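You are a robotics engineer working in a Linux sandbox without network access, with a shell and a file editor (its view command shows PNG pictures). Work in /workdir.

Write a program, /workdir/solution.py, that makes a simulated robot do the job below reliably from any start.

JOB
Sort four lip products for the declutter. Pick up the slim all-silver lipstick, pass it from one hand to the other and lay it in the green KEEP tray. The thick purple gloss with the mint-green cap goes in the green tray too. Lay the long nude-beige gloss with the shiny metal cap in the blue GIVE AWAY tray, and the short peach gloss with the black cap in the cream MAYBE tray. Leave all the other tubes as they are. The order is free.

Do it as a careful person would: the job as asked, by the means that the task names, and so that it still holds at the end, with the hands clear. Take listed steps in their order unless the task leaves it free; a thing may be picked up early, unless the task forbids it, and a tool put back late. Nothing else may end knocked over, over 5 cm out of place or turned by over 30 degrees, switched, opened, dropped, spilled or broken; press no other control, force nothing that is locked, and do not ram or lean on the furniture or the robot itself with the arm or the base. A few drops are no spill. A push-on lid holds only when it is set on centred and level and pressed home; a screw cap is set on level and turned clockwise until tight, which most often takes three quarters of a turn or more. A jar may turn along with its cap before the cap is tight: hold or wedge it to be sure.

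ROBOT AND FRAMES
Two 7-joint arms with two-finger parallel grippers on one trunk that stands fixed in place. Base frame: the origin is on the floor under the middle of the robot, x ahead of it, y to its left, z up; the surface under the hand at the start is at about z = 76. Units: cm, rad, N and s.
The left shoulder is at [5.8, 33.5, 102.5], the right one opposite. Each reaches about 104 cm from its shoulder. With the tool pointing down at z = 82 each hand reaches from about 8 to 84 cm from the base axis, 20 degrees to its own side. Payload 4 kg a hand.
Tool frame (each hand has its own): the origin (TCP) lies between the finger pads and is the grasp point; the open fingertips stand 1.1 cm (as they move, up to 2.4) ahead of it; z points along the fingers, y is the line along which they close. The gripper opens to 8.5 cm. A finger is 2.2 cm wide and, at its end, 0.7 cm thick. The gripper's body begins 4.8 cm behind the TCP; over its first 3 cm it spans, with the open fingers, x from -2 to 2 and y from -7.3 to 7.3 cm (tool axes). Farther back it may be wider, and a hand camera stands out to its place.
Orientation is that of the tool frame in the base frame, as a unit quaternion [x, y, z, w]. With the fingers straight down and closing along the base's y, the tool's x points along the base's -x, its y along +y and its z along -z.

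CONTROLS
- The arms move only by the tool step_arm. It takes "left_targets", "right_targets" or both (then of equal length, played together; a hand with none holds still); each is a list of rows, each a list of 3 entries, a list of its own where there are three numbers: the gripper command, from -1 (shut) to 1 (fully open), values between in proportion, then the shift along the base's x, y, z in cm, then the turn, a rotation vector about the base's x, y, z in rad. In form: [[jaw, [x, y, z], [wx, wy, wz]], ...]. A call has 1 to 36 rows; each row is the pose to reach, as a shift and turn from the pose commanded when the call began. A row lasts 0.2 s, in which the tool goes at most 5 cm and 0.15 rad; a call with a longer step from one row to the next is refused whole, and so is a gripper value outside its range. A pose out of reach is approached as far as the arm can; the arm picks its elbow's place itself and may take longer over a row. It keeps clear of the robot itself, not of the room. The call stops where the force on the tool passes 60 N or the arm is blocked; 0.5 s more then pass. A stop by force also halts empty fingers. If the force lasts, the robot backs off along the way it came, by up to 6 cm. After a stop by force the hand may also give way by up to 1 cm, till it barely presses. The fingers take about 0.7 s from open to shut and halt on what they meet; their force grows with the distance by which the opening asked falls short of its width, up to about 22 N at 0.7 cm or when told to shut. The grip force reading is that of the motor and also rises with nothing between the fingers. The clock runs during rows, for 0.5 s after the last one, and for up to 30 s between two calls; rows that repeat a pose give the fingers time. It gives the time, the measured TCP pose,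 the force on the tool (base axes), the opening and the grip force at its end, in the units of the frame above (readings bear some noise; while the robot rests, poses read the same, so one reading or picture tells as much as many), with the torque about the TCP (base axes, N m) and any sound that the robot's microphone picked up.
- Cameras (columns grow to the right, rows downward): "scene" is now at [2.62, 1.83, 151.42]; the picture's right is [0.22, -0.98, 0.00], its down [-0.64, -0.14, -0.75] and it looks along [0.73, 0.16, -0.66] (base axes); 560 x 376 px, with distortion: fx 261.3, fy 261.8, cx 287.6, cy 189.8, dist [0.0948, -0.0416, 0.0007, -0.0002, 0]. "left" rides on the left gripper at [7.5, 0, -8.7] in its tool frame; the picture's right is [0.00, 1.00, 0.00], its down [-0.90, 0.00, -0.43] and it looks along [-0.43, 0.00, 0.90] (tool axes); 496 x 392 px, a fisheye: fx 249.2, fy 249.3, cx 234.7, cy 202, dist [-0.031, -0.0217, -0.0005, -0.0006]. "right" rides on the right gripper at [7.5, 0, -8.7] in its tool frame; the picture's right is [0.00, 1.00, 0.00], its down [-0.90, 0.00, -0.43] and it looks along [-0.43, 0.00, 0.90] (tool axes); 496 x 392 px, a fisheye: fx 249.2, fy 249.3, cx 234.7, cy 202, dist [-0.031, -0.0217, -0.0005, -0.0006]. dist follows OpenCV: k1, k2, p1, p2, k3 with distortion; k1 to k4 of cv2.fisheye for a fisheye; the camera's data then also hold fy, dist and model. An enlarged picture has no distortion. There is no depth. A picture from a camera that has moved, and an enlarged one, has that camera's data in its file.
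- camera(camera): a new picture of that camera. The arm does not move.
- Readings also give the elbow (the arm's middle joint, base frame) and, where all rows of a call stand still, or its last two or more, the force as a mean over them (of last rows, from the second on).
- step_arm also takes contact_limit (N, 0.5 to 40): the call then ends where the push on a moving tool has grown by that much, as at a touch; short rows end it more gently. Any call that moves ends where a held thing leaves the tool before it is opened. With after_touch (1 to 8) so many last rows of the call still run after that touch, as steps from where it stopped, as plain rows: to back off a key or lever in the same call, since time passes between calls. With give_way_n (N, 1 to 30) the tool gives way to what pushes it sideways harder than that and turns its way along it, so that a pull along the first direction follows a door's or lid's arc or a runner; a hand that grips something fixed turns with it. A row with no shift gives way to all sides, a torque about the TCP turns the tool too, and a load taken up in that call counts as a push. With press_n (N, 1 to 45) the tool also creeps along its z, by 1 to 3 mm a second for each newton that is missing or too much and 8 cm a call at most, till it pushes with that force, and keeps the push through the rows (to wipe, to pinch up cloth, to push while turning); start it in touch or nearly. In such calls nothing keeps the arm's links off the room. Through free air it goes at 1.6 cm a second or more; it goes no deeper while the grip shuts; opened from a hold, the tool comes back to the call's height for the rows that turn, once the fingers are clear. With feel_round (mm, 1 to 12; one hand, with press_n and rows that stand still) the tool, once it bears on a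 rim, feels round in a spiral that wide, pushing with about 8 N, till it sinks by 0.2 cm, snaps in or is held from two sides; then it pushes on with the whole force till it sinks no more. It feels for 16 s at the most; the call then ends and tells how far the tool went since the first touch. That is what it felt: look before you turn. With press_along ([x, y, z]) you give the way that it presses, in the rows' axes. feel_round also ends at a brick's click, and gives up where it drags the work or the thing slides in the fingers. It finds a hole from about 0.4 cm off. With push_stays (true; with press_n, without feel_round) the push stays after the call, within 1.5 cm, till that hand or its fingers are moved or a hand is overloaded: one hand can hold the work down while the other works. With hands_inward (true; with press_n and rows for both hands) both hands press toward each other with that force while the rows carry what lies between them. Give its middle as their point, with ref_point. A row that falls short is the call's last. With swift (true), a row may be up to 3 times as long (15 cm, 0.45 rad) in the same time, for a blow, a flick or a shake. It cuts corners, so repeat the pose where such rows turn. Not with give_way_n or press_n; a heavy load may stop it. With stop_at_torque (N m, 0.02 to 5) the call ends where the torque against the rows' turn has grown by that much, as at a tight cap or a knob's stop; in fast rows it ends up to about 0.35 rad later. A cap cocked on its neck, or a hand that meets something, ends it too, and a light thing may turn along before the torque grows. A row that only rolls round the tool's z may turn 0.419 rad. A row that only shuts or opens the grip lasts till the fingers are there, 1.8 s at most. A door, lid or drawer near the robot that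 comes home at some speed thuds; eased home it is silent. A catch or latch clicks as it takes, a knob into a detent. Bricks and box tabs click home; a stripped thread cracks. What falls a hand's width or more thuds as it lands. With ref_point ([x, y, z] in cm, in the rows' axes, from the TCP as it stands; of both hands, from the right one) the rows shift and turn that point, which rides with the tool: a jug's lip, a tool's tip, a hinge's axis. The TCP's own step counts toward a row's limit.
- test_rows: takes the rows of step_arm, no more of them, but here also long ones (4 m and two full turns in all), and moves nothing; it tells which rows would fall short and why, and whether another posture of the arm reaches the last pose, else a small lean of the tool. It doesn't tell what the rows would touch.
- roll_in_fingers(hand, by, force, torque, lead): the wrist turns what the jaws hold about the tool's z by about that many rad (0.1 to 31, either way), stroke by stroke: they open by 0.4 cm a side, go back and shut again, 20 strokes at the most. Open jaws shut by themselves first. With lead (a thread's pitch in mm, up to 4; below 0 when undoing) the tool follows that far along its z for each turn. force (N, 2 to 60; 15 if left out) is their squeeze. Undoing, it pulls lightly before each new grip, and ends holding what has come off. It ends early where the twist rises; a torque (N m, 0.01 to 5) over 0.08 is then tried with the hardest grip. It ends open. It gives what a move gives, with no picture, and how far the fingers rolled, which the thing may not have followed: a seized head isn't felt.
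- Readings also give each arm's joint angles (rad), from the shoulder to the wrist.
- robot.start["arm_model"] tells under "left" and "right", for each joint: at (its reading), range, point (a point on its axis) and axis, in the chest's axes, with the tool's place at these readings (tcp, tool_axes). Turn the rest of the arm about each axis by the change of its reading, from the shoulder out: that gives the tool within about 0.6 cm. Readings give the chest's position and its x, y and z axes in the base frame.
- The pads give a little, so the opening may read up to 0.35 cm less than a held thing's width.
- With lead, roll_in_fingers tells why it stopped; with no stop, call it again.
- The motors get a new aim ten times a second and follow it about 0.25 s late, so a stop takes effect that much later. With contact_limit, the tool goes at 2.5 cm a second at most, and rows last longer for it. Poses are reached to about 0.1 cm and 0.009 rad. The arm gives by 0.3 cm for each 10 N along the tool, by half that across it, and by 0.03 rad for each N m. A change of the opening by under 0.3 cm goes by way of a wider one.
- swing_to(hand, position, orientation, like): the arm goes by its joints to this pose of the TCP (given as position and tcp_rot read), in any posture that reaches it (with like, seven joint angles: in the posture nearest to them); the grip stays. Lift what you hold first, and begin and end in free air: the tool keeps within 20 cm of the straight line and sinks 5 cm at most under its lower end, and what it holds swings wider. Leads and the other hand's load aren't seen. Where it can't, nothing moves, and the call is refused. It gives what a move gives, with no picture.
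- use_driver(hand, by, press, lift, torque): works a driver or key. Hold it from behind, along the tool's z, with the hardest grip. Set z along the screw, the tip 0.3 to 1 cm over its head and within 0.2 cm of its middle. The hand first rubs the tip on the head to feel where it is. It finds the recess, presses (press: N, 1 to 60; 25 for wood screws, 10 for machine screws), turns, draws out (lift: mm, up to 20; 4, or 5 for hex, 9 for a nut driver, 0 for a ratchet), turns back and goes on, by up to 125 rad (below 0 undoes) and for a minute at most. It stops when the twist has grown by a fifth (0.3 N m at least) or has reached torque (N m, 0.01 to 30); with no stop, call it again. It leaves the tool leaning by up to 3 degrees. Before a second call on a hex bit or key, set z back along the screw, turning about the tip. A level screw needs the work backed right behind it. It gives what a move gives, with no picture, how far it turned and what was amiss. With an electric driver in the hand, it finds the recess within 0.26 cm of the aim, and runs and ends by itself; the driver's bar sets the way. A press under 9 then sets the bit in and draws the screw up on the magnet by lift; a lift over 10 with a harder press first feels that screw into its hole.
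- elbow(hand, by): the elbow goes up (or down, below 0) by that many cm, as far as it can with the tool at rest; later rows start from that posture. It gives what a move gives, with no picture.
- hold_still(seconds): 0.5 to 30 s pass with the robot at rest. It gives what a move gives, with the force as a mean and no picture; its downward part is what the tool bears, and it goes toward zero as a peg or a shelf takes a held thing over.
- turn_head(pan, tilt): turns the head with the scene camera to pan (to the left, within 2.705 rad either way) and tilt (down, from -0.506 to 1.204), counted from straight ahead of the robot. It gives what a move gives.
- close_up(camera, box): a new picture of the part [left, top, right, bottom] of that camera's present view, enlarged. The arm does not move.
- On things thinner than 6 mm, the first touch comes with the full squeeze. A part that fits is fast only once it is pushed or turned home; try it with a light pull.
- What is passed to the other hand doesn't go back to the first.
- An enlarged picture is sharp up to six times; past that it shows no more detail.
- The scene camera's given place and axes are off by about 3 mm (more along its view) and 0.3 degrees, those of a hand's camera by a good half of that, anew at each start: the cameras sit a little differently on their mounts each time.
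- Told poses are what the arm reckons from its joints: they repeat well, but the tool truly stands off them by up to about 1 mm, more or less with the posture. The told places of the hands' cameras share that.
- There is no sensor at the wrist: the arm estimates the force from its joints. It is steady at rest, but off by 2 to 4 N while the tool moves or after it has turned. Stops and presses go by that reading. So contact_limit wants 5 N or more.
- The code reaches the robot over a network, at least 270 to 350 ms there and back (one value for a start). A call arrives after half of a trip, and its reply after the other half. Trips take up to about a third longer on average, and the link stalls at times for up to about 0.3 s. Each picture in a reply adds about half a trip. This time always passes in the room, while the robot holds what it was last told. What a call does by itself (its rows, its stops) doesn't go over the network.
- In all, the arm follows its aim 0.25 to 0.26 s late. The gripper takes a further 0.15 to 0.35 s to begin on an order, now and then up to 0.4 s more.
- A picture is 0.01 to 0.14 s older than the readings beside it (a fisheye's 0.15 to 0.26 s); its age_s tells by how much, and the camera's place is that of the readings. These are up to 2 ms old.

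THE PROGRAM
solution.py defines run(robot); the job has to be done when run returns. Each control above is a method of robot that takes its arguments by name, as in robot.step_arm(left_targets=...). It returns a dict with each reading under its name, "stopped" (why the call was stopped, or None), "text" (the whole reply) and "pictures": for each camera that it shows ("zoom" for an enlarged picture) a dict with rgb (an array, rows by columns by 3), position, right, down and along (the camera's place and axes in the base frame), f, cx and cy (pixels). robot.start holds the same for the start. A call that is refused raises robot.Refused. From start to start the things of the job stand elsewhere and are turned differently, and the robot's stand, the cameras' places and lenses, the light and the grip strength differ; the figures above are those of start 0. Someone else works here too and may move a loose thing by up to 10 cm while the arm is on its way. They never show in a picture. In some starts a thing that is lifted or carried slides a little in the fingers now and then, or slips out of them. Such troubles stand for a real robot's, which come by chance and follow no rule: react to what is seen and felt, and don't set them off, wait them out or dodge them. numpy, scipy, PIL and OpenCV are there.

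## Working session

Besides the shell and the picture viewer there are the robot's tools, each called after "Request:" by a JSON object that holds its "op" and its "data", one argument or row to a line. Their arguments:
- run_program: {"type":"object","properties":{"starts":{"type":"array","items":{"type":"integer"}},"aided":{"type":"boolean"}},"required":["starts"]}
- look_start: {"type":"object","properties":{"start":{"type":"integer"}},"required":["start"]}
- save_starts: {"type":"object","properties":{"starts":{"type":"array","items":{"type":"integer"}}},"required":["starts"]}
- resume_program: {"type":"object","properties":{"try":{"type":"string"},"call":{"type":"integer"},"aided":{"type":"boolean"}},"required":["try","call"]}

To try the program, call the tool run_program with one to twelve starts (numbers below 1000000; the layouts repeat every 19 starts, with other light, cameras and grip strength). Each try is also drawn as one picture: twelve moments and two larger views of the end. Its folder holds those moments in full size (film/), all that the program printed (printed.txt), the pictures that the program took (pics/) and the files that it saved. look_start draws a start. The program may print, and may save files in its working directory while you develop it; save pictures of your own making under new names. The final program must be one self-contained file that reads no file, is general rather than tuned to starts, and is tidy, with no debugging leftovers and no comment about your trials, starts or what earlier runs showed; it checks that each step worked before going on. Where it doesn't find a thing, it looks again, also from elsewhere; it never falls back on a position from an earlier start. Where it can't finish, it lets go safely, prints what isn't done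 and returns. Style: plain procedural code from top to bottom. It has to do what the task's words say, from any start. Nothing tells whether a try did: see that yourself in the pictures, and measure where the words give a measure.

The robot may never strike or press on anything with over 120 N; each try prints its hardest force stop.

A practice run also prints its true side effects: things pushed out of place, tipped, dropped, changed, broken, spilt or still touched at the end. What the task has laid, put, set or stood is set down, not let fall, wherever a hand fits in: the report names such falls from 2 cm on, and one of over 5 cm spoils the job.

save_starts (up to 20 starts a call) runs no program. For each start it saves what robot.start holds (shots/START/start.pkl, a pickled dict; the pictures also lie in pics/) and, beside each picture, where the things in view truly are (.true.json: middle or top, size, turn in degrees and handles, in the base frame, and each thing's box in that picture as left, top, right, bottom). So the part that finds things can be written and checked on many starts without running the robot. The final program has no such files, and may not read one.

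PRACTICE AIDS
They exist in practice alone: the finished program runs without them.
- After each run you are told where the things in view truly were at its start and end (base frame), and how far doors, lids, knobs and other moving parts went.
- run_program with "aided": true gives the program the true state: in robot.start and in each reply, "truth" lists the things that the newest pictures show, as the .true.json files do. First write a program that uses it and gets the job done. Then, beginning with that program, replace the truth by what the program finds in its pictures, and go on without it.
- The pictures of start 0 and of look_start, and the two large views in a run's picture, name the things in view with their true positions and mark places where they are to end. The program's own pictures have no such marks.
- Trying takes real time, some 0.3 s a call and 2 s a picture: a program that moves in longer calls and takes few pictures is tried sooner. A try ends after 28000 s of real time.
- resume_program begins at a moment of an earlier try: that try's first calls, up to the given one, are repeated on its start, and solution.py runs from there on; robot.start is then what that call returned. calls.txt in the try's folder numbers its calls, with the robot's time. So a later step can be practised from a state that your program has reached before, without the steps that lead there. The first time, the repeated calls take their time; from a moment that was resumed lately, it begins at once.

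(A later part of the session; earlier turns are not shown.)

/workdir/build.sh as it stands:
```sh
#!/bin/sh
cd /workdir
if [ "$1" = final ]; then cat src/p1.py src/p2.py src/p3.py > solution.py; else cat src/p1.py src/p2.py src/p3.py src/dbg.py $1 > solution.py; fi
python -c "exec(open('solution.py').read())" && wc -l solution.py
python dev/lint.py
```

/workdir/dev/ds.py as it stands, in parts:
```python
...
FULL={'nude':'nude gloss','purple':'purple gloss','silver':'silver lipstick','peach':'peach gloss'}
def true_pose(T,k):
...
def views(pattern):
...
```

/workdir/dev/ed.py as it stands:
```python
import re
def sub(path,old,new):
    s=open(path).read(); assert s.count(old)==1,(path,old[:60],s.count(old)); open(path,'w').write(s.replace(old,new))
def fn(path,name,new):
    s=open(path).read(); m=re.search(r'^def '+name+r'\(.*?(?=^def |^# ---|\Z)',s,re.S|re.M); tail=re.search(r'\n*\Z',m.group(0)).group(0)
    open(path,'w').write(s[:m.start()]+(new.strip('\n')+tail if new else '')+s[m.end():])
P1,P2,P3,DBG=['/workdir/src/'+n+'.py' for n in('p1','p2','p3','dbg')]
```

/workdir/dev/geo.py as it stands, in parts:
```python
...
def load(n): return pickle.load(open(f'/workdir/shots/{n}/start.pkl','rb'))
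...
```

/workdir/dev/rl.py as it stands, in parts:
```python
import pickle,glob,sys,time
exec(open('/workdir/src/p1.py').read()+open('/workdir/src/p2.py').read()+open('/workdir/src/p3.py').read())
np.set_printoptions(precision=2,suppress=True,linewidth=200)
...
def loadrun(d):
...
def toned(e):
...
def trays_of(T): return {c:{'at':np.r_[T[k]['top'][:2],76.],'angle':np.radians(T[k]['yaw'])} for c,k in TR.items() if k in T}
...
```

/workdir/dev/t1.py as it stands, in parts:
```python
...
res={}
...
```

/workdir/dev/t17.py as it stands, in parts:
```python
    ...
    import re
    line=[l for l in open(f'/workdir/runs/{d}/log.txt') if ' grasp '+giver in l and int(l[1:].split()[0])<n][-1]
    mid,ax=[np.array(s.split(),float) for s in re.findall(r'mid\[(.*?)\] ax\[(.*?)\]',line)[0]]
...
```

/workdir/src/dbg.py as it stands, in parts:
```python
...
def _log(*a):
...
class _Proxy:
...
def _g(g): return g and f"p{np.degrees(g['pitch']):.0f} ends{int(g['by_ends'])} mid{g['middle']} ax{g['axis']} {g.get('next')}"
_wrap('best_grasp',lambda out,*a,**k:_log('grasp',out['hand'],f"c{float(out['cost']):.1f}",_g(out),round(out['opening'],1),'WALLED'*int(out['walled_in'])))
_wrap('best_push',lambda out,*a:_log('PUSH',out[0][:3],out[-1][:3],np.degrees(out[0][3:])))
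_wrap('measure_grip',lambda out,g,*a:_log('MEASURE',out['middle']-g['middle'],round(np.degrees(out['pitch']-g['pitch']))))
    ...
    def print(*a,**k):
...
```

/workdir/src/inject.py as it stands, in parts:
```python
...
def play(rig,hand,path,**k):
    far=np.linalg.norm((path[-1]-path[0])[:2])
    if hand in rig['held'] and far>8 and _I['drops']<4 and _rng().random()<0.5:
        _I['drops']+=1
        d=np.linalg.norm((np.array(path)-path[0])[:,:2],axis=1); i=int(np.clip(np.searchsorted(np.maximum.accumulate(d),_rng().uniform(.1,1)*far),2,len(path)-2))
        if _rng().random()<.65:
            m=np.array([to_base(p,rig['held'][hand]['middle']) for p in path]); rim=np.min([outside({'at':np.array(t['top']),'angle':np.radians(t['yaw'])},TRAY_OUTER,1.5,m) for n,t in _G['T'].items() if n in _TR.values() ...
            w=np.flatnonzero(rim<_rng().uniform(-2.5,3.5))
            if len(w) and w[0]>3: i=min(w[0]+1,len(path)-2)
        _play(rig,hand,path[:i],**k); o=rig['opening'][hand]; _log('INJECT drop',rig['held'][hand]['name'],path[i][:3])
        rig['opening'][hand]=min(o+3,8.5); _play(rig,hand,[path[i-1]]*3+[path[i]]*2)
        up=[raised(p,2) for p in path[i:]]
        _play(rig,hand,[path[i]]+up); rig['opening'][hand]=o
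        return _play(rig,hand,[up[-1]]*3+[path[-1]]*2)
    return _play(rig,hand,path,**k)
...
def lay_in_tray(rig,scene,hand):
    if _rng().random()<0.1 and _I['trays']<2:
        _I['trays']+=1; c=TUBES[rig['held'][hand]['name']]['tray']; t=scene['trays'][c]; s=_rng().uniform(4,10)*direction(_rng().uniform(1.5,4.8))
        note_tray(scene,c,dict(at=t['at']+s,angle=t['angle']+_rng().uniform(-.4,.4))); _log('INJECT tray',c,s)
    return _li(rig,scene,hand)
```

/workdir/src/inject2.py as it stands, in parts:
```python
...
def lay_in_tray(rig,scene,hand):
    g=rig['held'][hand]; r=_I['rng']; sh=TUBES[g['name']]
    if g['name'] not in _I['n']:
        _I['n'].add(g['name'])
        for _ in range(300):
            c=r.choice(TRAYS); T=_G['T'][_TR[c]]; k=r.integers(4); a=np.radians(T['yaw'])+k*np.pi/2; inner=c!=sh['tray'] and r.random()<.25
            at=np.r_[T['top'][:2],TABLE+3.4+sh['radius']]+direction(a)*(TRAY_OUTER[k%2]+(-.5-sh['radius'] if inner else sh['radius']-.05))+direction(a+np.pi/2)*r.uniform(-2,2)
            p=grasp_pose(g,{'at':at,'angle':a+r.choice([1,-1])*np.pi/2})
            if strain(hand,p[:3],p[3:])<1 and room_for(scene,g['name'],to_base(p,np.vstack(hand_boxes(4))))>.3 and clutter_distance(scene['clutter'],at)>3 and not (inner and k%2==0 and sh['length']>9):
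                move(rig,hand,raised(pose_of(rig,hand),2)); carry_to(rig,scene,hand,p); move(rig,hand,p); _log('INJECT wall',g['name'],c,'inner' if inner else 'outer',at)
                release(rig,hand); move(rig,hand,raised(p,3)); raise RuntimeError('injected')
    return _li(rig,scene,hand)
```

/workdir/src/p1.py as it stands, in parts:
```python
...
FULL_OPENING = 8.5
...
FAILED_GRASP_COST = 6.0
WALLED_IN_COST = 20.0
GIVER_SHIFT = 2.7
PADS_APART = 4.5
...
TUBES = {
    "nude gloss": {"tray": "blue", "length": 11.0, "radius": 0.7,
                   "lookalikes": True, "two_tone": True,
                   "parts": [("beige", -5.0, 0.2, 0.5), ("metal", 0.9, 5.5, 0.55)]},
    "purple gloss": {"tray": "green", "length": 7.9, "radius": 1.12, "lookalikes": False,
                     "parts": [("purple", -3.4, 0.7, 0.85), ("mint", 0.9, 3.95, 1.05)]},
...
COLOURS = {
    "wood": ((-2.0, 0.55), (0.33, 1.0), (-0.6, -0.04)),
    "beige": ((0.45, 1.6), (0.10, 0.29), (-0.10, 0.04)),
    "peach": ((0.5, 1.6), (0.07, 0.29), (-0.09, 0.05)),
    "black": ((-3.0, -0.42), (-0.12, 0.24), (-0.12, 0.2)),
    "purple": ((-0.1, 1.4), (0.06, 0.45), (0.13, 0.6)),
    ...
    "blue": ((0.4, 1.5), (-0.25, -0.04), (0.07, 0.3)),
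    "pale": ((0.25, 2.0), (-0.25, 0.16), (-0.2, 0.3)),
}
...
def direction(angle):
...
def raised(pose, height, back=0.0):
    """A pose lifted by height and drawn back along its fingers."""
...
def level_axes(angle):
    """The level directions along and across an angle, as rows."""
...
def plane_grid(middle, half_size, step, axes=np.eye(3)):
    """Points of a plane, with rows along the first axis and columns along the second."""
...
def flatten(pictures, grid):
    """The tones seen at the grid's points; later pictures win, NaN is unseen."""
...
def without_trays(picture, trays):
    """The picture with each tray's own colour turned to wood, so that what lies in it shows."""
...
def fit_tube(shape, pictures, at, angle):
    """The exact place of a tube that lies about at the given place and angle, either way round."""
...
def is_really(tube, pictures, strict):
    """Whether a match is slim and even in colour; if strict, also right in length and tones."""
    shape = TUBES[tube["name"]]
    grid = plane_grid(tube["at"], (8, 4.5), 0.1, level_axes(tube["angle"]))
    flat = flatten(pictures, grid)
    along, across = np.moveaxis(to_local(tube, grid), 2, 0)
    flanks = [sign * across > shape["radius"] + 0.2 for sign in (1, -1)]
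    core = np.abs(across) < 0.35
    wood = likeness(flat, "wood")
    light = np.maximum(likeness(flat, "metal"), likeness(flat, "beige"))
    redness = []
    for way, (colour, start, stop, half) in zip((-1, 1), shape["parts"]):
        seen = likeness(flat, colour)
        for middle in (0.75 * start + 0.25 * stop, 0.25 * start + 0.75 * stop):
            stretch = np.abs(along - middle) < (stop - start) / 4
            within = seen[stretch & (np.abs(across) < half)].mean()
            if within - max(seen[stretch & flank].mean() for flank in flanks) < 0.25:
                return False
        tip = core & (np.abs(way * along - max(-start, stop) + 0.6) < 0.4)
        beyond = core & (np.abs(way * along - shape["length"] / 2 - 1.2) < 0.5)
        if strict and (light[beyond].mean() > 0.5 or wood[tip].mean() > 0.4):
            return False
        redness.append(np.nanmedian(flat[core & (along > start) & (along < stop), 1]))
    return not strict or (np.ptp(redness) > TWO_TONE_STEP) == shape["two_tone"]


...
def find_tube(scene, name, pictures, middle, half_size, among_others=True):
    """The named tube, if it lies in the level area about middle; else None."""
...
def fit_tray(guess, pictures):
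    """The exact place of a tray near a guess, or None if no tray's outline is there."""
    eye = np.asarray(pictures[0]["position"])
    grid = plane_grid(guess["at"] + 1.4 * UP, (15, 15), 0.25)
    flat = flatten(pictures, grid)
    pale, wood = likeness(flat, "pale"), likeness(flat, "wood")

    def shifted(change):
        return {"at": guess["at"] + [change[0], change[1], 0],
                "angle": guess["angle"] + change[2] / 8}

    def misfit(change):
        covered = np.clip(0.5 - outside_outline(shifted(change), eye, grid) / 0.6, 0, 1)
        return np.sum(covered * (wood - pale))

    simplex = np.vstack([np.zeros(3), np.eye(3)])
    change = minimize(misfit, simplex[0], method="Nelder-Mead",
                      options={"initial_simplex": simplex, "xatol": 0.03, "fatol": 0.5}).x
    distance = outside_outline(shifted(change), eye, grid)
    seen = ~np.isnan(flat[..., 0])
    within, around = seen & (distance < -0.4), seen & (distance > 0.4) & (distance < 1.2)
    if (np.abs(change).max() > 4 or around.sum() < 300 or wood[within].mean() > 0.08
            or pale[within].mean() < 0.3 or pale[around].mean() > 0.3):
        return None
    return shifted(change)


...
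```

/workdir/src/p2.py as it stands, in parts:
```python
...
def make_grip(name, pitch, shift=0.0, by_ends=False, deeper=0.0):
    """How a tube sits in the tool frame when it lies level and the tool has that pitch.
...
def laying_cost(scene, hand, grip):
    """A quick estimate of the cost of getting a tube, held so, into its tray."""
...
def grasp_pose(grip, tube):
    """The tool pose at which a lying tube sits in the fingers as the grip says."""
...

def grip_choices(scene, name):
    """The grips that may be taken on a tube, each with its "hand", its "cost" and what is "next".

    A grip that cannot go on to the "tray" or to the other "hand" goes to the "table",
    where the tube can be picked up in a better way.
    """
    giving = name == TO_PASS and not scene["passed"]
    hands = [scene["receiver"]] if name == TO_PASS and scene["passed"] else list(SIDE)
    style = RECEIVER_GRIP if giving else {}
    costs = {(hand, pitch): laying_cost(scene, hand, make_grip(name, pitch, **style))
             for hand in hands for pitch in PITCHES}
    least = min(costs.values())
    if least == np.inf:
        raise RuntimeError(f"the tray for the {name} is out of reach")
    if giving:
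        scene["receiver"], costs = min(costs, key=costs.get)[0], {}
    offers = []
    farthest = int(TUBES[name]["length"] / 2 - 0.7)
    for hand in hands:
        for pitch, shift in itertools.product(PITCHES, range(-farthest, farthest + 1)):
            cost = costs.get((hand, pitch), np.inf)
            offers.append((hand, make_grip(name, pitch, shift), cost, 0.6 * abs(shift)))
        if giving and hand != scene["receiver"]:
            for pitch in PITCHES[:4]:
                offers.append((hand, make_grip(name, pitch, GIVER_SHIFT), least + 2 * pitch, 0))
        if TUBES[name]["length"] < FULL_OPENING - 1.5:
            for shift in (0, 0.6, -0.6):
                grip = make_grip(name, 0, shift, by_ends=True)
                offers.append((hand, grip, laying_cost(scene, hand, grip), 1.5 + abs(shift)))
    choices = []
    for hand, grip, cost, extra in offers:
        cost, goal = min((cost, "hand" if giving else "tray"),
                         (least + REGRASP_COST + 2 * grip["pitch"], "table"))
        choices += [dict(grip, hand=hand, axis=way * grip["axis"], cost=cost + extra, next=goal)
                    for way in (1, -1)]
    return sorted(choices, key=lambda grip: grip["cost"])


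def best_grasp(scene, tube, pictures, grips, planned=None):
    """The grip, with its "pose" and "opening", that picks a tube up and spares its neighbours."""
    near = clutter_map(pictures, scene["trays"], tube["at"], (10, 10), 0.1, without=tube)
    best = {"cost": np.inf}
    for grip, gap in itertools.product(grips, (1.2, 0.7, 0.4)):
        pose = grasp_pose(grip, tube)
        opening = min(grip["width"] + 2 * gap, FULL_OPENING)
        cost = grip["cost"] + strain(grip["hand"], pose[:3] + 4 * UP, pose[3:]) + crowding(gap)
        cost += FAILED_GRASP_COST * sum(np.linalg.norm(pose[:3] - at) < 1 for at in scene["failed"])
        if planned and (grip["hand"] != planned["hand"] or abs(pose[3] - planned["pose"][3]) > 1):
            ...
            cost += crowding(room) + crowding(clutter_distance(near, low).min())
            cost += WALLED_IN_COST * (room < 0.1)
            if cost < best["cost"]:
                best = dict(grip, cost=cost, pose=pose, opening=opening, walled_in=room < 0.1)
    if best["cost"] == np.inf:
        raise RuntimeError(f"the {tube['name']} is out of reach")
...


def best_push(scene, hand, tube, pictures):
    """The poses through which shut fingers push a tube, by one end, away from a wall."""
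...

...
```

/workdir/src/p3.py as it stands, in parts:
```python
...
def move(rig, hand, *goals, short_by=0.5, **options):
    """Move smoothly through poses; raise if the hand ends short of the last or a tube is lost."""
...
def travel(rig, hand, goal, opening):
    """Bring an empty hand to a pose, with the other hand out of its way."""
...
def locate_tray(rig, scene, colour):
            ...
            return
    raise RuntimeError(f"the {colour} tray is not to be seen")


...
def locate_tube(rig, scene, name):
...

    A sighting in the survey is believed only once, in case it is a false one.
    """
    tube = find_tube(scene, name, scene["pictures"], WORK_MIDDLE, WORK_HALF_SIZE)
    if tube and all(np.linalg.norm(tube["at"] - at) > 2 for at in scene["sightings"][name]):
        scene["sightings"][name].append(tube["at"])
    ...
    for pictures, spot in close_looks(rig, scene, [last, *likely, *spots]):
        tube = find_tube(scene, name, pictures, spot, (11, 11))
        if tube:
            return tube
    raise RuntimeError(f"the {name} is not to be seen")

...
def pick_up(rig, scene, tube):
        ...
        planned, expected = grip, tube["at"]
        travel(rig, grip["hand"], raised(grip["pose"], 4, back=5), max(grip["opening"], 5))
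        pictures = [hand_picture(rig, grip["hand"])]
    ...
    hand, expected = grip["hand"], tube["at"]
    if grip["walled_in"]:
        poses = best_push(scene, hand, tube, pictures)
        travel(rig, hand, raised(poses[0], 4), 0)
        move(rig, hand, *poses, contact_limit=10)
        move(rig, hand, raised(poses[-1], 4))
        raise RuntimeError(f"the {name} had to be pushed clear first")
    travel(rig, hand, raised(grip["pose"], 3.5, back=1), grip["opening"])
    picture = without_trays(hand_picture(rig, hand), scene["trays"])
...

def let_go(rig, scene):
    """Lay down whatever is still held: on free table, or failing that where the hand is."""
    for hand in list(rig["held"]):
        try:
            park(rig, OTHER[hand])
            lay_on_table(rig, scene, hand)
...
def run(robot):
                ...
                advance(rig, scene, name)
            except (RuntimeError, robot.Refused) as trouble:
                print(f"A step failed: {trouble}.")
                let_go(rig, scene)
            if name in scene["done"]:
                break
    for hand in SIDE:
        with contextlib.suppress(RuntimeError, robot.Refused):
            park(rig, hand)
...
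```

View /workdir/v/a.png

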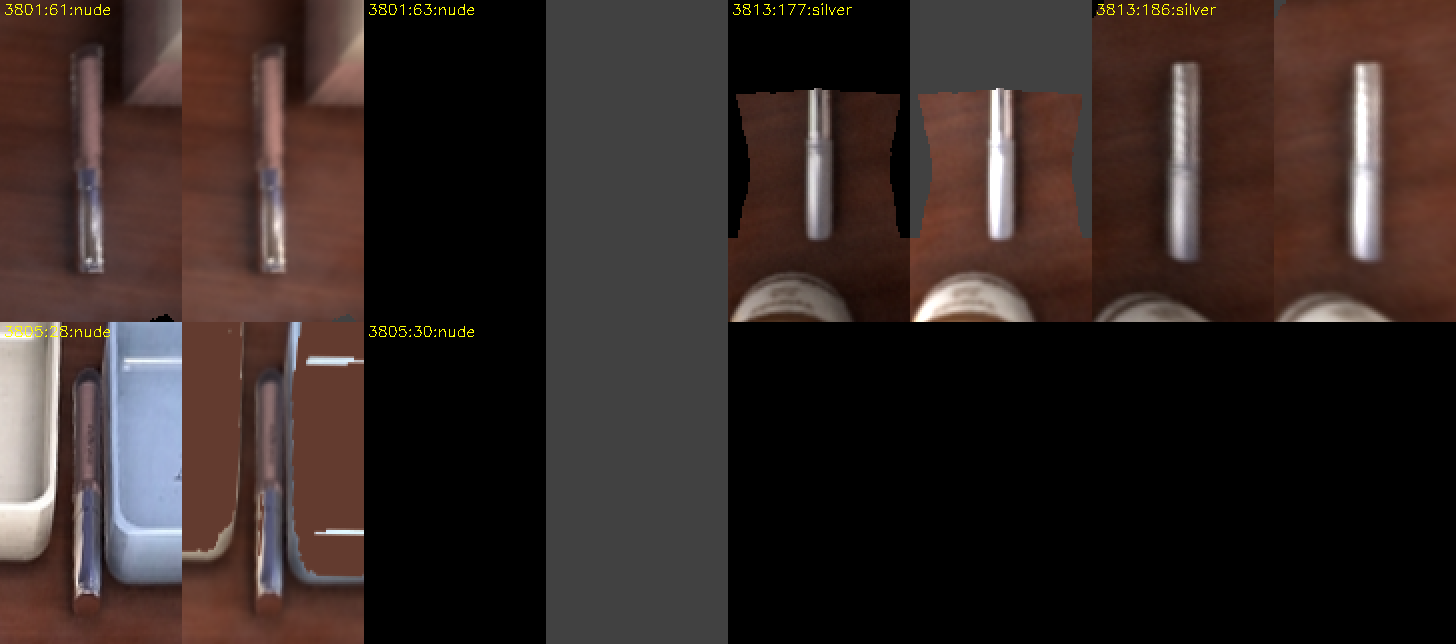

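```bash
cd /workdir/dev && cat > e22.py <<'EOF'
from ed import *
fn(P2,'best_push','')
sub(P3,'''    if grip["walled_in"]:
        poses = best_push(scene, hand, tube, pictures)
        travel(rig, hand, raised(poses[0], 4), 0)
        move(rig, hand, *poses, contact_limit=10)
        move(rig, hand, raised(poses[-1], 4))
        raise RuntimeError(f"the {name} had to be pushed clear first")
''','')
sub(P1,'WALLED_IN_COST = 20.0\n','LAST_RESORT_COST = 12.0\n')
sub(P2,'''            cost += WALLED_IN_COST * (room < 0.1)
            if cost < best["cost"]:
                best = dict(grip, cost=cost, pose=pose, opening=opening, walled_in=room < 0.1)
''','''            cost += 2 * LAST_RESORT_COST * (room < 0.1)
            if cost < best["cost"]:
                best = dict(grip, cost=cost, pose=pose, opening=opening)
''')
sub(P2,'''        if TUBES[name]["length"] < FULL_OPENING - 1.5:
            for shift in (0, 0.6, -0.6):
                grip = make_grip(name, 0, shift, by_ends=True)
                offers.append((hand, grip, laying_cost(scene, hand, grip), 1.5 + abs(shift)))
''','''        if length < FULL_OPENING:
            extra = 1.5 if length < FULL_OPENING - 1.5 else LAST_RESORT_COST
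            for shift in (0, 0.6, -0.6):
                grip = make_grip(name, 0, shift, by_ends=True)
                offers.append((hand, grip, laying_cost(scene, hand, grip), extra + abs(shift)))
''')
sub(P2,'''    farthest = int(TUBES[name]["length"] / 2 - 0.7)
''','''    length = TUBES[name]["length"]
    farthest = int(length / 2 - 0.7)
''')
sub(P2,'''def grip_choices(''','''def view_pose(grip, tube, height, back):
    """A pose short of a grasp, from which the hand camera sees the whole tube."""
    centred = make_grip(grip["name"], grip["pitch"], by_ends=grip["by_ends"])
    return raised(grasp_pose(dict(centred, axis=grip["axis"]), tube), height, back)


def grip_choices(''')
sub(P3,'''raised(grip["pose"], 4, back=5)''','''view_pose(grip, tube, 4, back=5)''')
sub(P3,'''raised(grip["pose"], 3.5, back=1)''','''view_pose(grip, tube, 3.5, back=1)''')
sub(P3,'''    A sighting in the survey is believed only once, in case it is a false one.''','''    The same sighting in the survey is believed only a few times, in case it is a false one.''')
sub(P3,'''all(np.linalg.norm(tube["at"] - at) > 2 for at in scene["sightings"][name]):''','''sum(np.linalg.norm(tube["at"] - at) < 2 for at in scene["sightings"][name]) < 3:''')
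sub(P3,'''find_tube(scene, name, pictures, spot, (11, 11))''','''find_tube(scene, name, pictures, spot, (14, 14))''')
sub(P3,'''RuntimeError(f"the {name} is not to be seen")''','''LookupError(f"the {name} is not to be seen")''')
sub(P3,'''RuntimeError(f"the {colour} tray is not to be seen")''','''LookupError(f"the {colour} tray is not to be seen")''')
sub(P3,'''                let_go(rig, scene)
            if name''','''                let_go(rig, scene)
            except LookupError as trouble:
                print(f"A search failed: {trouble}.")
                break
            if name''')
sub(P1,'''wood[tip].mean() > 0.4):''','''(wood > seen)[tip].mean() > 0.4):''')
sub(DBG,""",'WALLED'*int(out['walled_in'])))\n_wrap('best_push',lambda out,*a:_log('PUSH',out[0][:3],out[-1][:3],np.degrees(out[0][3:])))""","))")
EOF
python e22.py; python why.py 017_start3801:61:nude; cat > t24.py <<'EOF'
from why import *
import pickle
from multiprocessing import Pool
def job(d):
  out=[]
  for d,n,tag,es,T in views(d):
    if not any(w in tag for w in('survey','pick_up','close_looks')) or n>260: continue
    trays=trays_of(T); pics=None
    for k,as_ in (('silver','silver'),('nude','nude'),('clear','silver'),('pearl','nude'),('pearl','silver'),('clear','nude'),('coral','nude'),('brush','nude')):
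        tp=true_pose(T,k)
        if tp is None or tp[0][2]>77.3 or (len(es)==1 and np.linalg.norm(tp[0]-es[0]['pic']['position'])>32) or (len(es)>1 and n%3): continue
        pics=pics or [without_trays(toned(e),trays) for e in es]
        t=max((fit_tube(TUBES[FULL[as_]],pics,tp[0]+s*direction(tp[1]+np.pi/2),tp[1]) for s in((-.6,.6) if len(es)>1 else (0,))),key=lambda t:t['score']); t['name']=FULL[as_]
        if t['score']>.55: out.append((k,as_,d,n,len(es),t['score'],flatten(pics,plane_grid(t['at'],(8,4.5),.1,level_axes(t['angle']))).astype('f2')))
  return out
if __name__=='__main__':
    cv2.setNumThreads(0)
    with Pool(2) as p: rows=sum(p.map(job,sorted(os.path.basename(d) for d in glob.glob('/workdir/runs/01[23567]_*')),1),[])
    pickle.dump(rows,open('rows3.pkl','wb')); print(len(rows))
EOF
time timeout 570 python t24.py
```

```text
017_start3801:61:nude True False [ 0.83  0.59  0.3  -0.06  0.55  0.11 -0.03  0.53  0.71  0.92  0.92] True
804
real	6m40.108s
user	12m51.451s
sys	0m6.342s
```

```bash
cd /workdir/dev && cat > t25.py <<'EOF'
import rl,pickle,numpy as np,warnings,re; warnings.simplefilter('ignore')
from ds import FULL
rows=pickle.load(open('rows3.pkl','rb')); src=re.search(r'^def is_really.*?(?=^def )',open('/workdir/src/p1.py').read(),re.S|re.M).group(0)
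rl.flatten=lambda p,g:p
for name,expr in (('old','wood[tip].mean() > 0.4'),('new','(wood > seen)[tip].mean() > 0.4'),('new3','(wood > seen)[tip].mean() > 0.3'),('seen','seen[tip].mean() < 0.5'),('prod','(wood*(1-seen))[tip].mean()>0.3')):
    exec(src.replace('(wood > seen)[tip].mean() > 0.4',expr),rl.__dict__); res={}
    for k,a,d,n,m,s,f in rows:
        ok=rl.is_really({'name':FULL[a],'at':np.zeros(3),'angle':0},f.astype('f4'),True); res.setdefault(k+'>'+a,[]).append(s*ok)
    print(name,{k:(len(v),int((np.array(v)>.65).sum()),round(float(max(v)),2)) for k,v in res.items()})
EOF
python t25.py
```

```text
old {'silver>silver': (410, 379, 0.99), 'nude>nude': (240, 219, 0.99), 'clear>silver': (55, 3, 0.75), 'pearl>silver': (73, 2, 0.66), 'clear>nude': (3, 0, 0.57), 'pearl>nude': (21, 0, 0.0), 'brush>nude': (2, 0, 0.0)}
new {'silver>silver': (410, 379, 0.99), 'nude>nude': (240, 223, 0.99), 'clear>silver': (55, 2, 0.73), 'pearl>silver': (73, 2, 0.66), 'clear>nude': (3, 0, 0.57), 'pearl>nude': (21, 0, 0.0), 'brush>nude': (2, 0, 0.0)}
new3 {'silver>silver': (410, 377, 0.99), 'nude>nude': (240, 222, 0.99), 'clear>silver': (55, 2, 0.73), 'pearl>silver': (73, 0, 0.0), 'clear>nude': (3, 0, 0.0), 'pearl>nude': (21, 0, 0.0), 'brush>nude': (2, 0, 0.0)}
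seen {'silver>silver': (410, 357, 0.99), 'nude>nude': (240, 215, 0.99), 'clear>silver': (55, 2, 0.73), 'pearl>silver': (73, 0, 0.0), 'clear>nude': (3, 0, 0.57), 'pearl>nude': (21, 0, 0.0), 'brush>nude': (2, 0, 0.0)}
prod {'silver>silver': (410, 379, 0.99), 'nude>nude': (240, 222, 0.99), 'clear>silver': (55, 2, 0.73), 'pearl>silver': (73, 1, 0.66), 'clear>nude': (3, 0, 0.57), 'pearl>nude': (21, 0, 0.0), 'brush>nude': (2, 0, 0.0)}
```

```bash
cd /workdir/dev && python - <<'EOF'
from ed import *
sub(P1,'[tip].mean() > 0.4','[tip].mean() > 0.3')
sub(P3,'''            except (RuntimeError, robot.Refused) as trouble:
                print(f"A step failed: {trouble}.")
                let_go(rig, scene)
            except LookupError as trouble:
                print(f"A search failed: {trouble}.")
                break
''','''            except (RuntimeError, LookupError, robot.Refused) as trouble:
                print(f"A step failed: {trouble}.")
                let_go(rig, scene)
                if isinstance(trouble, LookupError):
                    break
''')
EOF
cat > t26.py <<'EOF'
import rl,re
from rl import *
src=re.search(r'^def fit_tray.*?(?=^def )',open('/workdir/src/p1.py').read(),re.S|re.M).group(0)
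exec(src.replace('    if (np.abs(change)','    print("   ",change,around.sum(),np.array([wood[within].mean(),pale[within].mean(),pale[around].mean()]))\n    if (np.abs(change)'),rl.__dict__)
for f in sorted(glob.glob('/workdir/runs/01[1-7]_*/log.txt')):
    L=[l for l in open(f) if re.search(r'tray \d \w+ None',l)]; d=f.split('/')[-2]
    if 'INJECT tray' in open(f).read() or d in('016_start3801','016_start3802'): continue
    for l in sorted({(int(l.split()[0][1:]),l.split()[3],l.split()[4]) for l in L})[:3]:
        n,m,c=l; R=loadrun(d); es=[R[n]] if m=='1' else [R[n-4+i] for i in range(5)]; print(d,l,end=''); rl.fit_tray(trays_of(es[-1]['T'])[c],[toned(e) for e in es])
EOF
python t26.py
```

```text
017_start3805 (475, '1', 'cream')    [-0.46 -5.86 -0.78] 497 [0.01 0.93 0.11]
017_start3805 (497, '1', 'cream')    [-0.51 -5.83 -0.73] 498 [0.01 0.93 0.11]
017_start3805 (519, '1', 'cream')    [-0.48 -5.79 -0.74] 499 [0.01 0.93 0.11]
```

```bash
cd /workdir/dev && cat > t27.py <<'EOF'
import rl,re,os
from rl import *
from multiprocessing import Pool
src=re.search(r'^def fit_tray.*?(?=^def )',open('/workdir/src/p1.py').read(),re.S|re.M).group(0)
V={'A':('(wood - pale)',.16),'B':('(2*wood - np.where(np.isnan(flat[...,0]),0,np.maximum(pale,.6*(1-wood))))',.16),'C':('(wood - pale)',.24),'D':('(2*wood - pale)',.24),'E':('(3*wood - pale)',.24)}
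def job(d):
    out=[]; R=loadrun(d); rng=np.random.default_rng(1)
    L=sorted({(int(l.split()[0][1:]),l.split()[3],l.split()[4]) for l in open(f'/workdir/runs/{d}/log.txt') if re.search(r'\] tray [15] ',l)})
    for n,m,c in [l for l in L if l[1]=='1' or l[0]<10][:22]:
        es=[R[n]] if m=='1' else [R[n-4+i] for i in range(5)]; t=trays_of(es[-1]['T'])[c]; pics=[toned(e) for e in es]
        g={'at':t['at']+np.r_[rng.uniform(-1.2,1.2,2),0],'angle':t['angle']+rng.uniform(-.05,.05)}; e=[]
        for k,(x,hi) in V.items():
            COLOURS['pale']=((0.25, 2.0), (-0.25, hi), (-0.2, 0.3)); exec(src.replace('(wood - pale)',x),rl.__dict__); f=rl.fit_tray(g,pics)
            e.append(9 if f is None else np.linalg.norm(f['at']-t['at'])+5*abs(f['angle']-t['angle']))
        out.append((d,n,m,c,np.array(e)))
    return out
if __name__=='__main__':
    cv2.setNumThreads(0)
    with Pool(2) as p: rows=sum(p.map(job,[d for d in sorted(os.path.basename(d) for d in glob.glob('/workdir/runs/01[12567]_*')) if d not in('016_start3801','016_start3802','017_start3813') and 'INJECT tray' not in open(f'/workdir/runs/{d}/log.txt').read()],1),[])
    for m in '15':
        E=np.array([r[4] for r in rows if r[2]==m]); print(len(E)); print(np.percentile(E,[50,90,98,100],axis=0))
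    for r in rows:
        if r[2]=='1' and r[4].max()>1: print(r)
EOF
time timeout 570 python t27.py
```

```text
236
[[0.22 0.2  0.23 0.2  0.2 ]
 [0.44 0.4  0.48 0.39 0.37]
 [9.   9.   9.   0.9  0.51]
 [9.   9.   9.   9.   0.79]]
69
[[0.76 0.75 0.75 0.76 0.75]
 [1.44 1.42 1.44 1.43 1.42]
 [1.97 1.96 1.98 1.97 1.95]
 [2.14 2.09 2.15 2.14 2.13]]
('017_start3805', 475, '1', 'cream', array([9. , 9. , 9. , 9. , 0.4]))
('017_start3805', 497, '1', 'cream', array([9.  , 9.  , 9.  , 9.  , 0.79]))
('017_start3805', 519, '1', 'cream', array([9.  , 9.  , 9.  , 0.91, 0.4 ]))
('017_start3805', 541, '1', 'cream', array([0.96, 9.  , 9.  , 0.7 , 0.51]))
('017_start3805', 958, '1', 'cream', array([9.  , 9.  , 9.  , 0.9 , 0.47]))
('017_start3805', 980, '1', 'cream', array([9.  , 9.  , 9.  , 0.9 , 0.46]))
('017_start3805', 1002, '1', 'cream', array([9.  , 9.  , 9.  , 9.  , 0.57]))
real	2m8.970s
user	3m58.804s
sys	0m1.219s
```

```bash
cd /workdir/dev && python - <<'EOF'
from ed import *
sub(P1,'(wood - pale)','(3 * wood - pale)')
sub(P1,'"pale": ((0.25, 2.0), (-0.25, 0.16)','"pale": ((0.25, 2.0), (-0.25, 0.24)')
sub('/workdir/src/inject.py','random()<.65','random()<.25')
EOF
cd .. && ./build.sh src/inject.py
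```

```text
1241 solution.py
undefined set() unused set() long []
```

Request:
{"op": "run_program", "data": {
  "starts": [3801,3802,3805,3813,3807],
  "aided": true
}}

```text
start 3801: the program ran to its end; ended at 333 s after 137 calls; force stops 0; side effects: none; picture: runs/018_start3801/film.png
truly, at the start (base frame, cm): slim cherry lipstick middle [62.0, 0.4, 76.6], turned -22.0 degrees; keep tray top [84.7, 28.7, 76.4], turned 19.0 degrees; orchid shimmer lip gloss middle [67.5, -12.1, 77.1], turned -14.0 degrees; nude lip gloss middle [52.9, -11.5, 76.7], turned -174.0 degrees; give away tray top [83.9, -18.3, 76.4], turned 8.0 degrees; peach mini lip gloss middle [59.0, 21.3, 76.7], turned -39.0 degrees; maybe tray top [83.5, 7.9, 76.4], turned -16.0 degrees; nude lip gloss wand middle [53.1, -13.4, 76.7], turned -174.0 degrees; clear lip gloss wand middle [60.3, -12.1, 76.7], turned 176.0 degrees; pink mini lip gloss middle [60.1, 20.3, 76.6], turned -39.0 degrees; peach mini lip gloss wand middle [60.0, 22.5, 76.7], turned -39.0 degrees; coral lip gloss middle [61.7, -13.2, 76.7], turned -4.0 degrees; clear lip gloss middle [60.4, -10.2, 76.7], turned 176.0 degrees; pink mini lip gloss wand middle [60.9, 21.3, 76.6], turned -39.0 degrees; dusty rose lip gloss middle [61.9, 20.3, 76.7], turned -40.0 degrees; plum lip gloss middle [62.7, 18.9, 76.7], turned -40.0 degrees
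truly, at the end (base frame, cm): slim cherry lipstick middle [85.9, 26.6, 77.0], turned -96.0 degrees; keep tray top [84.7, 28.7, 76.4], turned 19.0 degrees; orchid shimmer lip gloss middle [88.5, 28.9, 77.5], turned 60.0 degrees; nude lip gloss middle [85.3, -18.3, 77.1], turned 91.0 degrees; give away tray top [83.9, -18.3, 76.4], turned 8.0 degrees; peach mini lip gloss middle [80.6, 6.8, 77.1], turned -54.0 degrees; maybe tray top [83.5, 7.9, 76.4], turned -16.0 degrees; glass of water middle [50.0, -50.0, 80.6], turned -90.0 degrees; makeup brush middle [56.0, -39.0, 77.6], turned -10.0 degrees; swatch tile middle [58.0, 50.5, 76.3], turned -87.0 degrees; digital scale tare button middle [57.0, -66.4, 77.9], slid to -0.0 (shut 0.0, open 0.2); pink mini lip gloss wand middle [60.9, 21.3, 76.6], turned -39.0 degrees; pink mini lip gloss middle [60.1, 20.3, 76.6], turned -39.0 degrees; dusty rose lip gloss wand middle [63.0, 21.6, 76.7], turned -40.0 degrees; dusty rose lip gloss middle [61.9, 20.3, 76.7], turned -40.0 degrees; digital scale middle [66.0, -61.5, 76.9], turned -94.0 degrees
truly, parts that move: digital scale tare button slides from 0 (shut) to 2 (open) mm: -0 at the start, -0 to -0 on the way, -0 at the end; spray button slides from 0 (shut) to 6 (open) mm: -0 at the start, -0 to -0 on the way, -0 at the end; pocket mirror lid turns from 0 (shut) to 125 (open) degrees: -0 at the start, -0 to -0 on the way, -0 at the end; lip palette lid turns from 0 (shut) to 125 (open) degrees: -0 at the start, -0 to -0 on the way, -0 at the end

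start 3802: the program ran to its end; ended at 376 s after 149 calls; force stops 0; side effects: none; picture: runs/018_start3802/film.png
truly, at the start (base frame, cm): slim cherry lipstick middle [62.0, -9.6, 76.6], turned -22.0 degrees; keep tray top [76.9, 22.4, 76.4], turned 176.0 degrees; orchid shimmer lip gloss middle [67.5, -22.1, 77.1], turned -14.0 degrees; nude lip gloss middle [52.9, -21.5, 76.7], turned -174.0 degrees; give away tray top [84.0, -31.0, 76.4], turned 20.0 degrees; peach mini lip gloss middle [59.0, 11.3, 76.7], turned -39.0 degrees; maybe tray top [77.0, -4.8, 76.4], turned 83.0 degrees; nude lip gloss wand middle [53.1, -23.4, 76.7], turned -174.0 degrees; peach mini lip gloss wand middle [60.0, 12.5, 76.7], turned -39.0 degrees; pink mini lip gloss middle [60.1, 10.3, 76.6], turned -39.0 degrees; pink mini lip gloss wand middle [60.9, 11.3, 76.6], turned -39.0 degrees; dusty rose lip gloss middle [61.9, 10.3, 76.7], turned -40.0 degrees; clear lip gloss wand middle [60.3, -22.1, 76.7], turned 176.0 degrees; plum lip gloss middle [62.7, 8.9, 76.7], turned -40.0 degrees; dusty rose lip gloss wand middle [63.0, 11.6, 76.7], turned -40.0 degrees; coral lip gloss middle [61.7, -23.2, 76.7], turned -4.0 degrees
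truly, at the end (base frame, cm): slim cherry lipstick middle [77.8, 23.3, 77.0], turned 48.0 degrees; keep tray top [76.9, 22.4, 76.4], turned 176.0 degrees; orchid shimmer lip gloss middle [71.1, 19.2, 79.2], turned -48.0 degrees; nude lip gloss middle [84.8, -31.4, 77.1], turned 84.0 degrees; give away tray top [84.0, -31.0, 76.4], turned 20.0 degrees; peach mini lip gloss middle [76.4, -5.1, 77.1], turned -5.0 degrees; maybe tray top [77.0, -4.8, 76.4], turned 83.0 degrees; swatch tile middle [58.0, 40.5, 76.3], turned -87.0 degrees; glass of water middle [50.0, -60.0, 80.6], turned -90.0 degrees; makeup brush middle [56.0, -49.0, 77.6], turned -10.0 degrees; clear lip gloss wand middle [60.3, -22.1, 76.7], turned 176.0 degrees; coral lip gloss middle [61.7, -23.2, 76.7], turned -4.0 degrees; cotton pad middle [60.3, 63.6, 76.3], its own corners [[57.1, 69.0, 76.3], [55.4, 60.8, 76.3], [63.5, 58.2, 76.3], [65.2, 66.6, 76.3]], 100% lying open; clear lip gloss middle [60.4, -20.2, 76.7], turned 176.0 degrees; dispenser dish middle [71.5, 61.5, 85.1], slid to -0.0 (shut 0.0, open 0.8); coral lip gloss wand middle [61.9, -21.4, 76.7], turned -4.0 degrees
truly, parts that move: dispenser dish slides from 0 (shut) to 8 (open) mm: -0 at the start, -0 to -0 on the way, -0 at the end; spray button slides from 0 (shut) to 6 (open) mm: -0 at the start, -0 to -0 on the way, -0 at the end; pocket mirror lid turns from 0 (shut) to 125 (open) degrees: -0 at the start, -0 to -0 on the way, -0 at the end; lip palette lid turns from 0 (shut) to 125 (open) degrees: -0 at the start, -0 to -0 on the way, -0 at the end

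start 3805: the program ran to its end; ended at 563 s after 233 calls; force stops 0; side effects: none; picture: runs/018_start3805/film.png
truly, at the start (base frame, cm): slim cherry lipstick middle [62.0, -4.6, 76.6], turned -22.0 degrees; keep tray top [76.1, 20.7, 76.4], turned -92.0 degrees; orchid shimmer lip gloss middle [67.5, -17.1, 77.1], turned -14.0 degrees; nude lip gloss middle [52.9, -16.5, 76.7], turned -174.0 degrees; give away tray top [85.2, -19.5, 76.4], turned 92.0 degrees; peach mini lip gloss middle [59.0, 16.3, 76.7], turned -39.0 degrees; maybe tray top [86.2, 0.0, 76.4], turned -91.0 degrees; nude lip gloss wand middle [53.1, -18.4, 76.7], turned -174.0 degrees; clear lip gloss wand middle [60.3, -17.1, 76.7], turned 176.0 degrees; coral lip gloss middle [61.7, -18.2, 76.7], turned -4.0 degrees; clear lip gloss middle [60.4, -15.2, 76.7], turned 176.0 degrees; coral lip gloss wand middle [61.9, -16.4, 76.7], turned -4.0 degrees; pink mini lip gloss middle [60.1, 15.3, 76.6], turned -39.0 degrees; peach mini lip gloss wand middle [60.0, 17.5, 76.7], turned -39.0 degrees; dusty rose lip gloss middle [61.9, 15.3, 76.7], turned -40.0 degrees; pink mini lip gloss wand middle [60.9, 16.3, 76.6], turned -39.0 degrees
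truly, at the end (base frame, cm): slim cherry lipstick middle [74.3, 23.0, 77.0], turned 125.0 degrees; keep tray top [76.1, 20.7, 76.4], turned -92.0 degrees; orchid shimmer lip gloss middle [75.1, 18.5, 77.4], turned -90.0 degrees; nude lip gloss middle [85.6, -18.5, 77.1], turned 143.0 degrees; give away tray top [85.2, -19.5, 76.4], turned 92.0 degrees; peach mini lip gloss middle [85.7, 0.5, 77.1], turned -11.0 degrees; maybe tray top [86.2, 0.0, 76.4], turned -91.0 degrees; glass of water middle [50.0, -55.0, 80.6], turned -90.0 degrees; makeup brush middle [56.0, -44.0, 77.6], turned -10.0 degrees; swatch tile middle [58.0, 45.5, 76.3], turned -87.0 degrees; clear lip gloss wand middle [60.3, -17.1, 76.7], turned 176.0 degrees; coral lip gloss middle [61.7, -18.2, 76.7], turned -4.0 degrees; pink mini lip gloss wand middle [60.9, 16.3, 76.6], turned -39.0 degrees; spray button middle [80.0, -44.0, 89.2], slid to -0.0 (shut 0.0, open 0.6); digital scale tare button middle [57.0, -71.4, 77.9], slid to -0.0 (shut 0.0, open 0.2); pink mini lip gloss middle [60.1, 15.3, 76.6], turned -39.0 degrees
truly, parts that move: spray button slides from 0 (shut) to 6 (open) mm: -0 at the start, -0 to -0 on the way, -0 at the end; pocket mirror lid turns from 0 (shut) to 125 (open) degrees: -0 at the start, -0 to -0 on the way, -0 at the end; digital scale tare button slides from 0 (shut) to 2 (open) mm: -0 at the start, -0 to -0 on the way, -0 at the end; lip palette lid turns from 0 (shut) to 125 (open) degrees: -0 at the start, -0 to -0 on the way, -0 at the end

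start 3813: the program ran to its end; ended at 843 s after 334 calls; force stops 0; side effects: none; picture: runs/018_start3813/film.png
truly, at the start (base frame, cm): slim cherry lipstick middle [67.0, -9.6, 76.6], turned -22.0 degrees; keep tray top [92.4, 19.5, 76.4], turned 73.0 degrees; orchid shimmer lip gloss middle [72.5, -22.1, 77.1], turned -14.0 degrees; nude lip gloss middle [57.9, -21.5, 76.7], turned -174.0 degrees; give away tray top [83.0, -24.7, 76.4], turned 87.0 degrees; peach mini lip gloss middle [64.0, 11.3, 76.7], turned -39.0 degrees; maybe tray top [92.7, -3.5, 76.4], turned -159.0 degrees; peach mini lip gloss wand middle [65.0, 12.5, 76.7], turned -39.0 degrees; nude lip gloss wand middle [58.1, -23.4, 76.7], turned -174.0 degrees; pink mini lip gloss middle [65.1, 10.3, 76.6], turned -39.0 degrees; pink mini lip gloss wand middle [65.9, 11.3, 76.6], turned -39.0 degrees; dusty rose lip gloss middle [66.9, 10.3, 76.7], turned -40.0 degrees; dusty rose lip gloss wand middle [68.0, 11.6, 76.7], turned -40.0 degrees; plum lip gloss middle [67.7, 8.8, 76.7], turned -40.0 degrees; clear lip gloss middle [65.4, -20.2, 76.7], turned 176.0 degrees; clear lip gloss wand middle [65.3, -22.1, 76.7], turned 176.0 degrees
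truly, at the end (base frame, cm): slim cherry lipstick middle [95.4, -5.1, 77.0], turned -78.0 degrees; keep tray top [92.4, 19.5, 76.4], turned 73.0 degrees; orchid shimmer lip gloss middle [92.9, 14.8, 77.5], turned 65.0 degrees; nude lip gloss middle [84.0, -23.1, 77.1], turned 144.0 degrees; give away tray top [83.0, -24.7, 76.4], turned 87.0 degrees; peach mini lip gloss middle [91.4, -3.1, 77.1], turned -66.0 degrees; maybe tray top [92.7, -3.5, 76.4], turned -159.0 degrees; glass of water middle [55.0, -60.0, 80.6], turned -90.0 degrees; swatch tile middle [63.0, 40.5, 76.3], turned -87.0 degrees; makeup brush middle [61.0, -49.0, 77.6], turned -10.0 degrees; clear lip gloss wand middle [65.3, -22.1, 76.7], turned 176.0 degrees; coral lip gloss middle [66.7, -23.2, 76.7], turned -4.0 degrees; cotton pad middle [65.3, 63.6, 76.3], its own corners [[62.1, 69.0, 76.3], [60.4, 60.8, 76.3], [68.5, 58.2, 76.3], [70.2, 66.6, 76.3]], 100% lying open; clear lip gloss middle [65.4, -20.2, 76.7], turned 176.0 degrees; coral lip gloss wand middle [66.9, -21.4, 76.7], turned -4.0 degrees; dispenser dish middle [76.5, 61.5, 85.1], slid to -0.0 (shut 0.0, open 0.8)
truly, parts that move: spray button slides from 0 (shut) to 6 (open) mm: -0 at the start, -0 to -0 on the way, -0 at the end; dispenser dish slides from 0 (shut) to 8 (open) mm: -0 at the start, -0 to -0 on the way, -0 at the end; pocket mirror lid turns from 0 (shut) to 125 (open) degrees: -0 at the start, -0 to -0 on the way, -0 at the end; lip palette lid turns from 0 (shut) to 125 (open) degrees: -0 at the start, -0 to -0 on the way, -0 at the end

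start 3807: the program ran to its end; ended at 441 s after 176 calls; force stops 0; side effects: none; picture: runs/018_start3807/film.png
truly, at the start (base frame, cm): slim cherry lipstick middle [62.0, 0.4, 76.6], turned -22.0 degrees; keep tray top [82.4, 31.7, 76.4], turned -125.0 degrees; orchid shimmer lip gloss middle [67.5, -12.1, 77.1], turned -14.0 degrees; nude lip gloss middle [52.9, -11.5, 76.7], turned -174.0 degrees; give away tray top [78.9, -26.0, 76.4], turned -90.0 degrees; peach mini lip gloss middle [59.0, 21.3, 76.7], turned -39.0 degrees; maybe tray top [84.4, 6.4, 76.4], turned 16.0 degrees; nude lip gloss wand middle [53.1, -13.4, 76.7], turned -174.0 degrees; clear lip gloss wand middle [60.3, -12.1, 76.7], turned 176.0 degrees; coral lip gloss middle [61.7, -13.2, 76.7], turned -4.0 degrees; clear lip gloss middle [60.4, -10.2, 76.7], turned 176.0 degrees; pink mini lip gloss middle [60.1, 20.3, 76.6], turned -39.0 degrees; peach mini lip gloss wand middle [60.0, 22.5, 76.7], turned -39.0 degrees; coral lip gloss wand middle [61.9, -11.4, 76.7], turned -4.0 degrees; pink mini lip gloss wand middle [60.9, 21.3, 76.6], turned -39.0 degrees; dusty rose lip gloss middle [61.9, 20.3, 76.7], turned -40.0 degrees
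truly, at the end (base frame, cm): slim cherry lipstick middle [82.2, 33.3, 77.0], turned 101.0 degrees; keep tray top [82.4, 31.7, 76.4], turned -125.0 degrees; orchid shimmer lip gloss middle [82.2, 27.4, 77.3], turned -137.0 degrees; nude lip gloss middle [79.0, -24.6, 77.1], turned 180.0 degrees; give away tray top [78.9, -26.0, 76.4], turned -90.0 degrees; peach mini lip gloss middle [82.6, 4.3, 77.1], turned -36.0 degrees; maybe tray top [84.4, 6.4, 76.4], turned 16.0 degrees; glass of water middle [50.0, -50.0, 80.6], turned -90.0 degrees; makeup brush middle [56.0, -39.0, 77.6], turned -10.0 degrees; swatch tile middle [58.0, 50.5, 76.3], turned -87.0 degrees; digital scale tare button middle [57.0, -66.4, 77.9], slid to -0.0 (shut 0.0, open 0.2); pink mini lip gloss wand middle [60.9, 21.3, 76.6], turned -39.0 degrees; pink mini lip gloss middle [60.1, 20.3, 76.6], turned -39.0 degrees; dusty rose lip gloss wand middle [63.0, 21.6, 76.7], turned -40.0 degrees; dusty rose lip gloss middle [61.9, 20.3, 76.7], turned -40.0 degrees; digital scale middle [66.0, -61.5, 76.9], turned -94.0 degrees
truly, parts that move: digital scale tare button slides from 0 (shut) to 2 (open) mm: -0 at the start, -0 to -0 on the way, -0 at the end; spray button slides from 0 (shut) to 6 (open) mm: -0 at the start, -0 to -0 on the way, -0 at the end; pocket mirror lid turns from 0 (shut) to 125 (open) degrees: -0 at the start, -0 to -0 on the way, -0 at the end; lip palette lid turns from 0 (shut) to 125 (open) degrees: -0 at the start, -0 to -0 on the way, -0 at the end
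```

```bash
cd /workdir/dev && grep -c "INJECT drop" ../runs/018_*/log.txt | tr '\n' ' '; grep -E "purple" ../runs/018_start3802/log.txt | grep -v INHAND | tail -5 | cut -c1-140; n=$(grep -n "INJECT drop silver" ../runs/018_start3813/log.txt | tail -1 | cut -d: -f1); tail -n +$n ../runs/018_start3813/log.txt | grep -vE "INHAND|tray 1|jaw" | head -16 | cut -c1-130
```

```text
../runs/018_start3801/log.txt:1 ../runs/018_start3802/log.txt:4 ../runs/018_start3805/log.txt:4 ../runs/018_start3807/log.txt:3 ../runs/018_start3813/log.txt:4 [40 t103] INJECT drop purple gloss [72.84 19.4  83.18]
[44 t111] PRINT A step failed: the right hand has not got the purple gloss.
[51 t116] find5 purple gloss [73.38 20.57 77.52] 45 s0.70 err [ 1.6  -0.48] 2 z78.83210798546341 tilt109
[51 t116] find5 purple gloss [73.41 20.55 77.52] 45 s0.70 err [ 1.62 -0.51] 2 z78.83210798546341 tilt109
[149 t374] find5 purple gloss [73.33 20.61 77.52] 43 s0.72 err [ 1.53 -0.45] 1 z78.85081079635631 tilt108
[173 t426] INJECT drop silver lipstick [55.18 -1.04 82.68]
[178 t444] PRINT A step failed: the left hand has not got the silver lipstick.
[185 t450] tray 5 green [93.8  -4.06] 21 err [  1.4  -23.56 -51.92]
[185 t450] find5 silver lipstick [58.15 -2.53 76.62] 82 s0.89 err [-0.35 -0.76] 0 z76.6 tilt90
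[185 t450] grasp left c3.3 p0 ends0 mid[-2.7   0.    1.94] ax[-1. -0. -0.] hand 3.6
[187 t465] find1 silver lipstick [57.31 -1.85 76.62] 82 s0.82 err [0.21 0.17] 0 z76.6 tilt90
[187 t465] grasp left c3.3 p0 ends0 mid[-2.7   0.    1.94] ax[-1. -0. -0.] hand 3.6
[197 t495] MEASURE [-0.34  0.   -0.04] 0
[203 t509] place right c1.4 [90.63 -7.05 79.09 12.   40.    0.  ]
[203 t509] via right [43.12 -0.05] [ 54.88 -15.55] [90.63 -7.05]
[206 t520] place right c1.5 [89.98 -6.21 79.09 12.   40.    0.  ]
[212 t531] find1 silver lipstick [92.96 -5.61 77.02] -168 s0.69 err [ 0.04 -0.01] 0 z77.0 tilt90
[219 t538] tray 5 green [93.8  -4.06] 21 err [  1.4  -23.56 -51.98]
[219 t538] find5 peach gloss [65.71 12.23 76.7 ] 52 s0.89 err [ 0.45 -0.74] 1 z76.7 tilt90
[219 t538] grasp left c11.8 p0 ends1 mid[0.6  0.   1.29] ax[ 0 -1  0] table 8.5
[221 t555] find1 peach gloss [64.64 12.34 76.7 ] 50 s0.74 err [-0.14  0.16] -1 z76.7 tilt90
```

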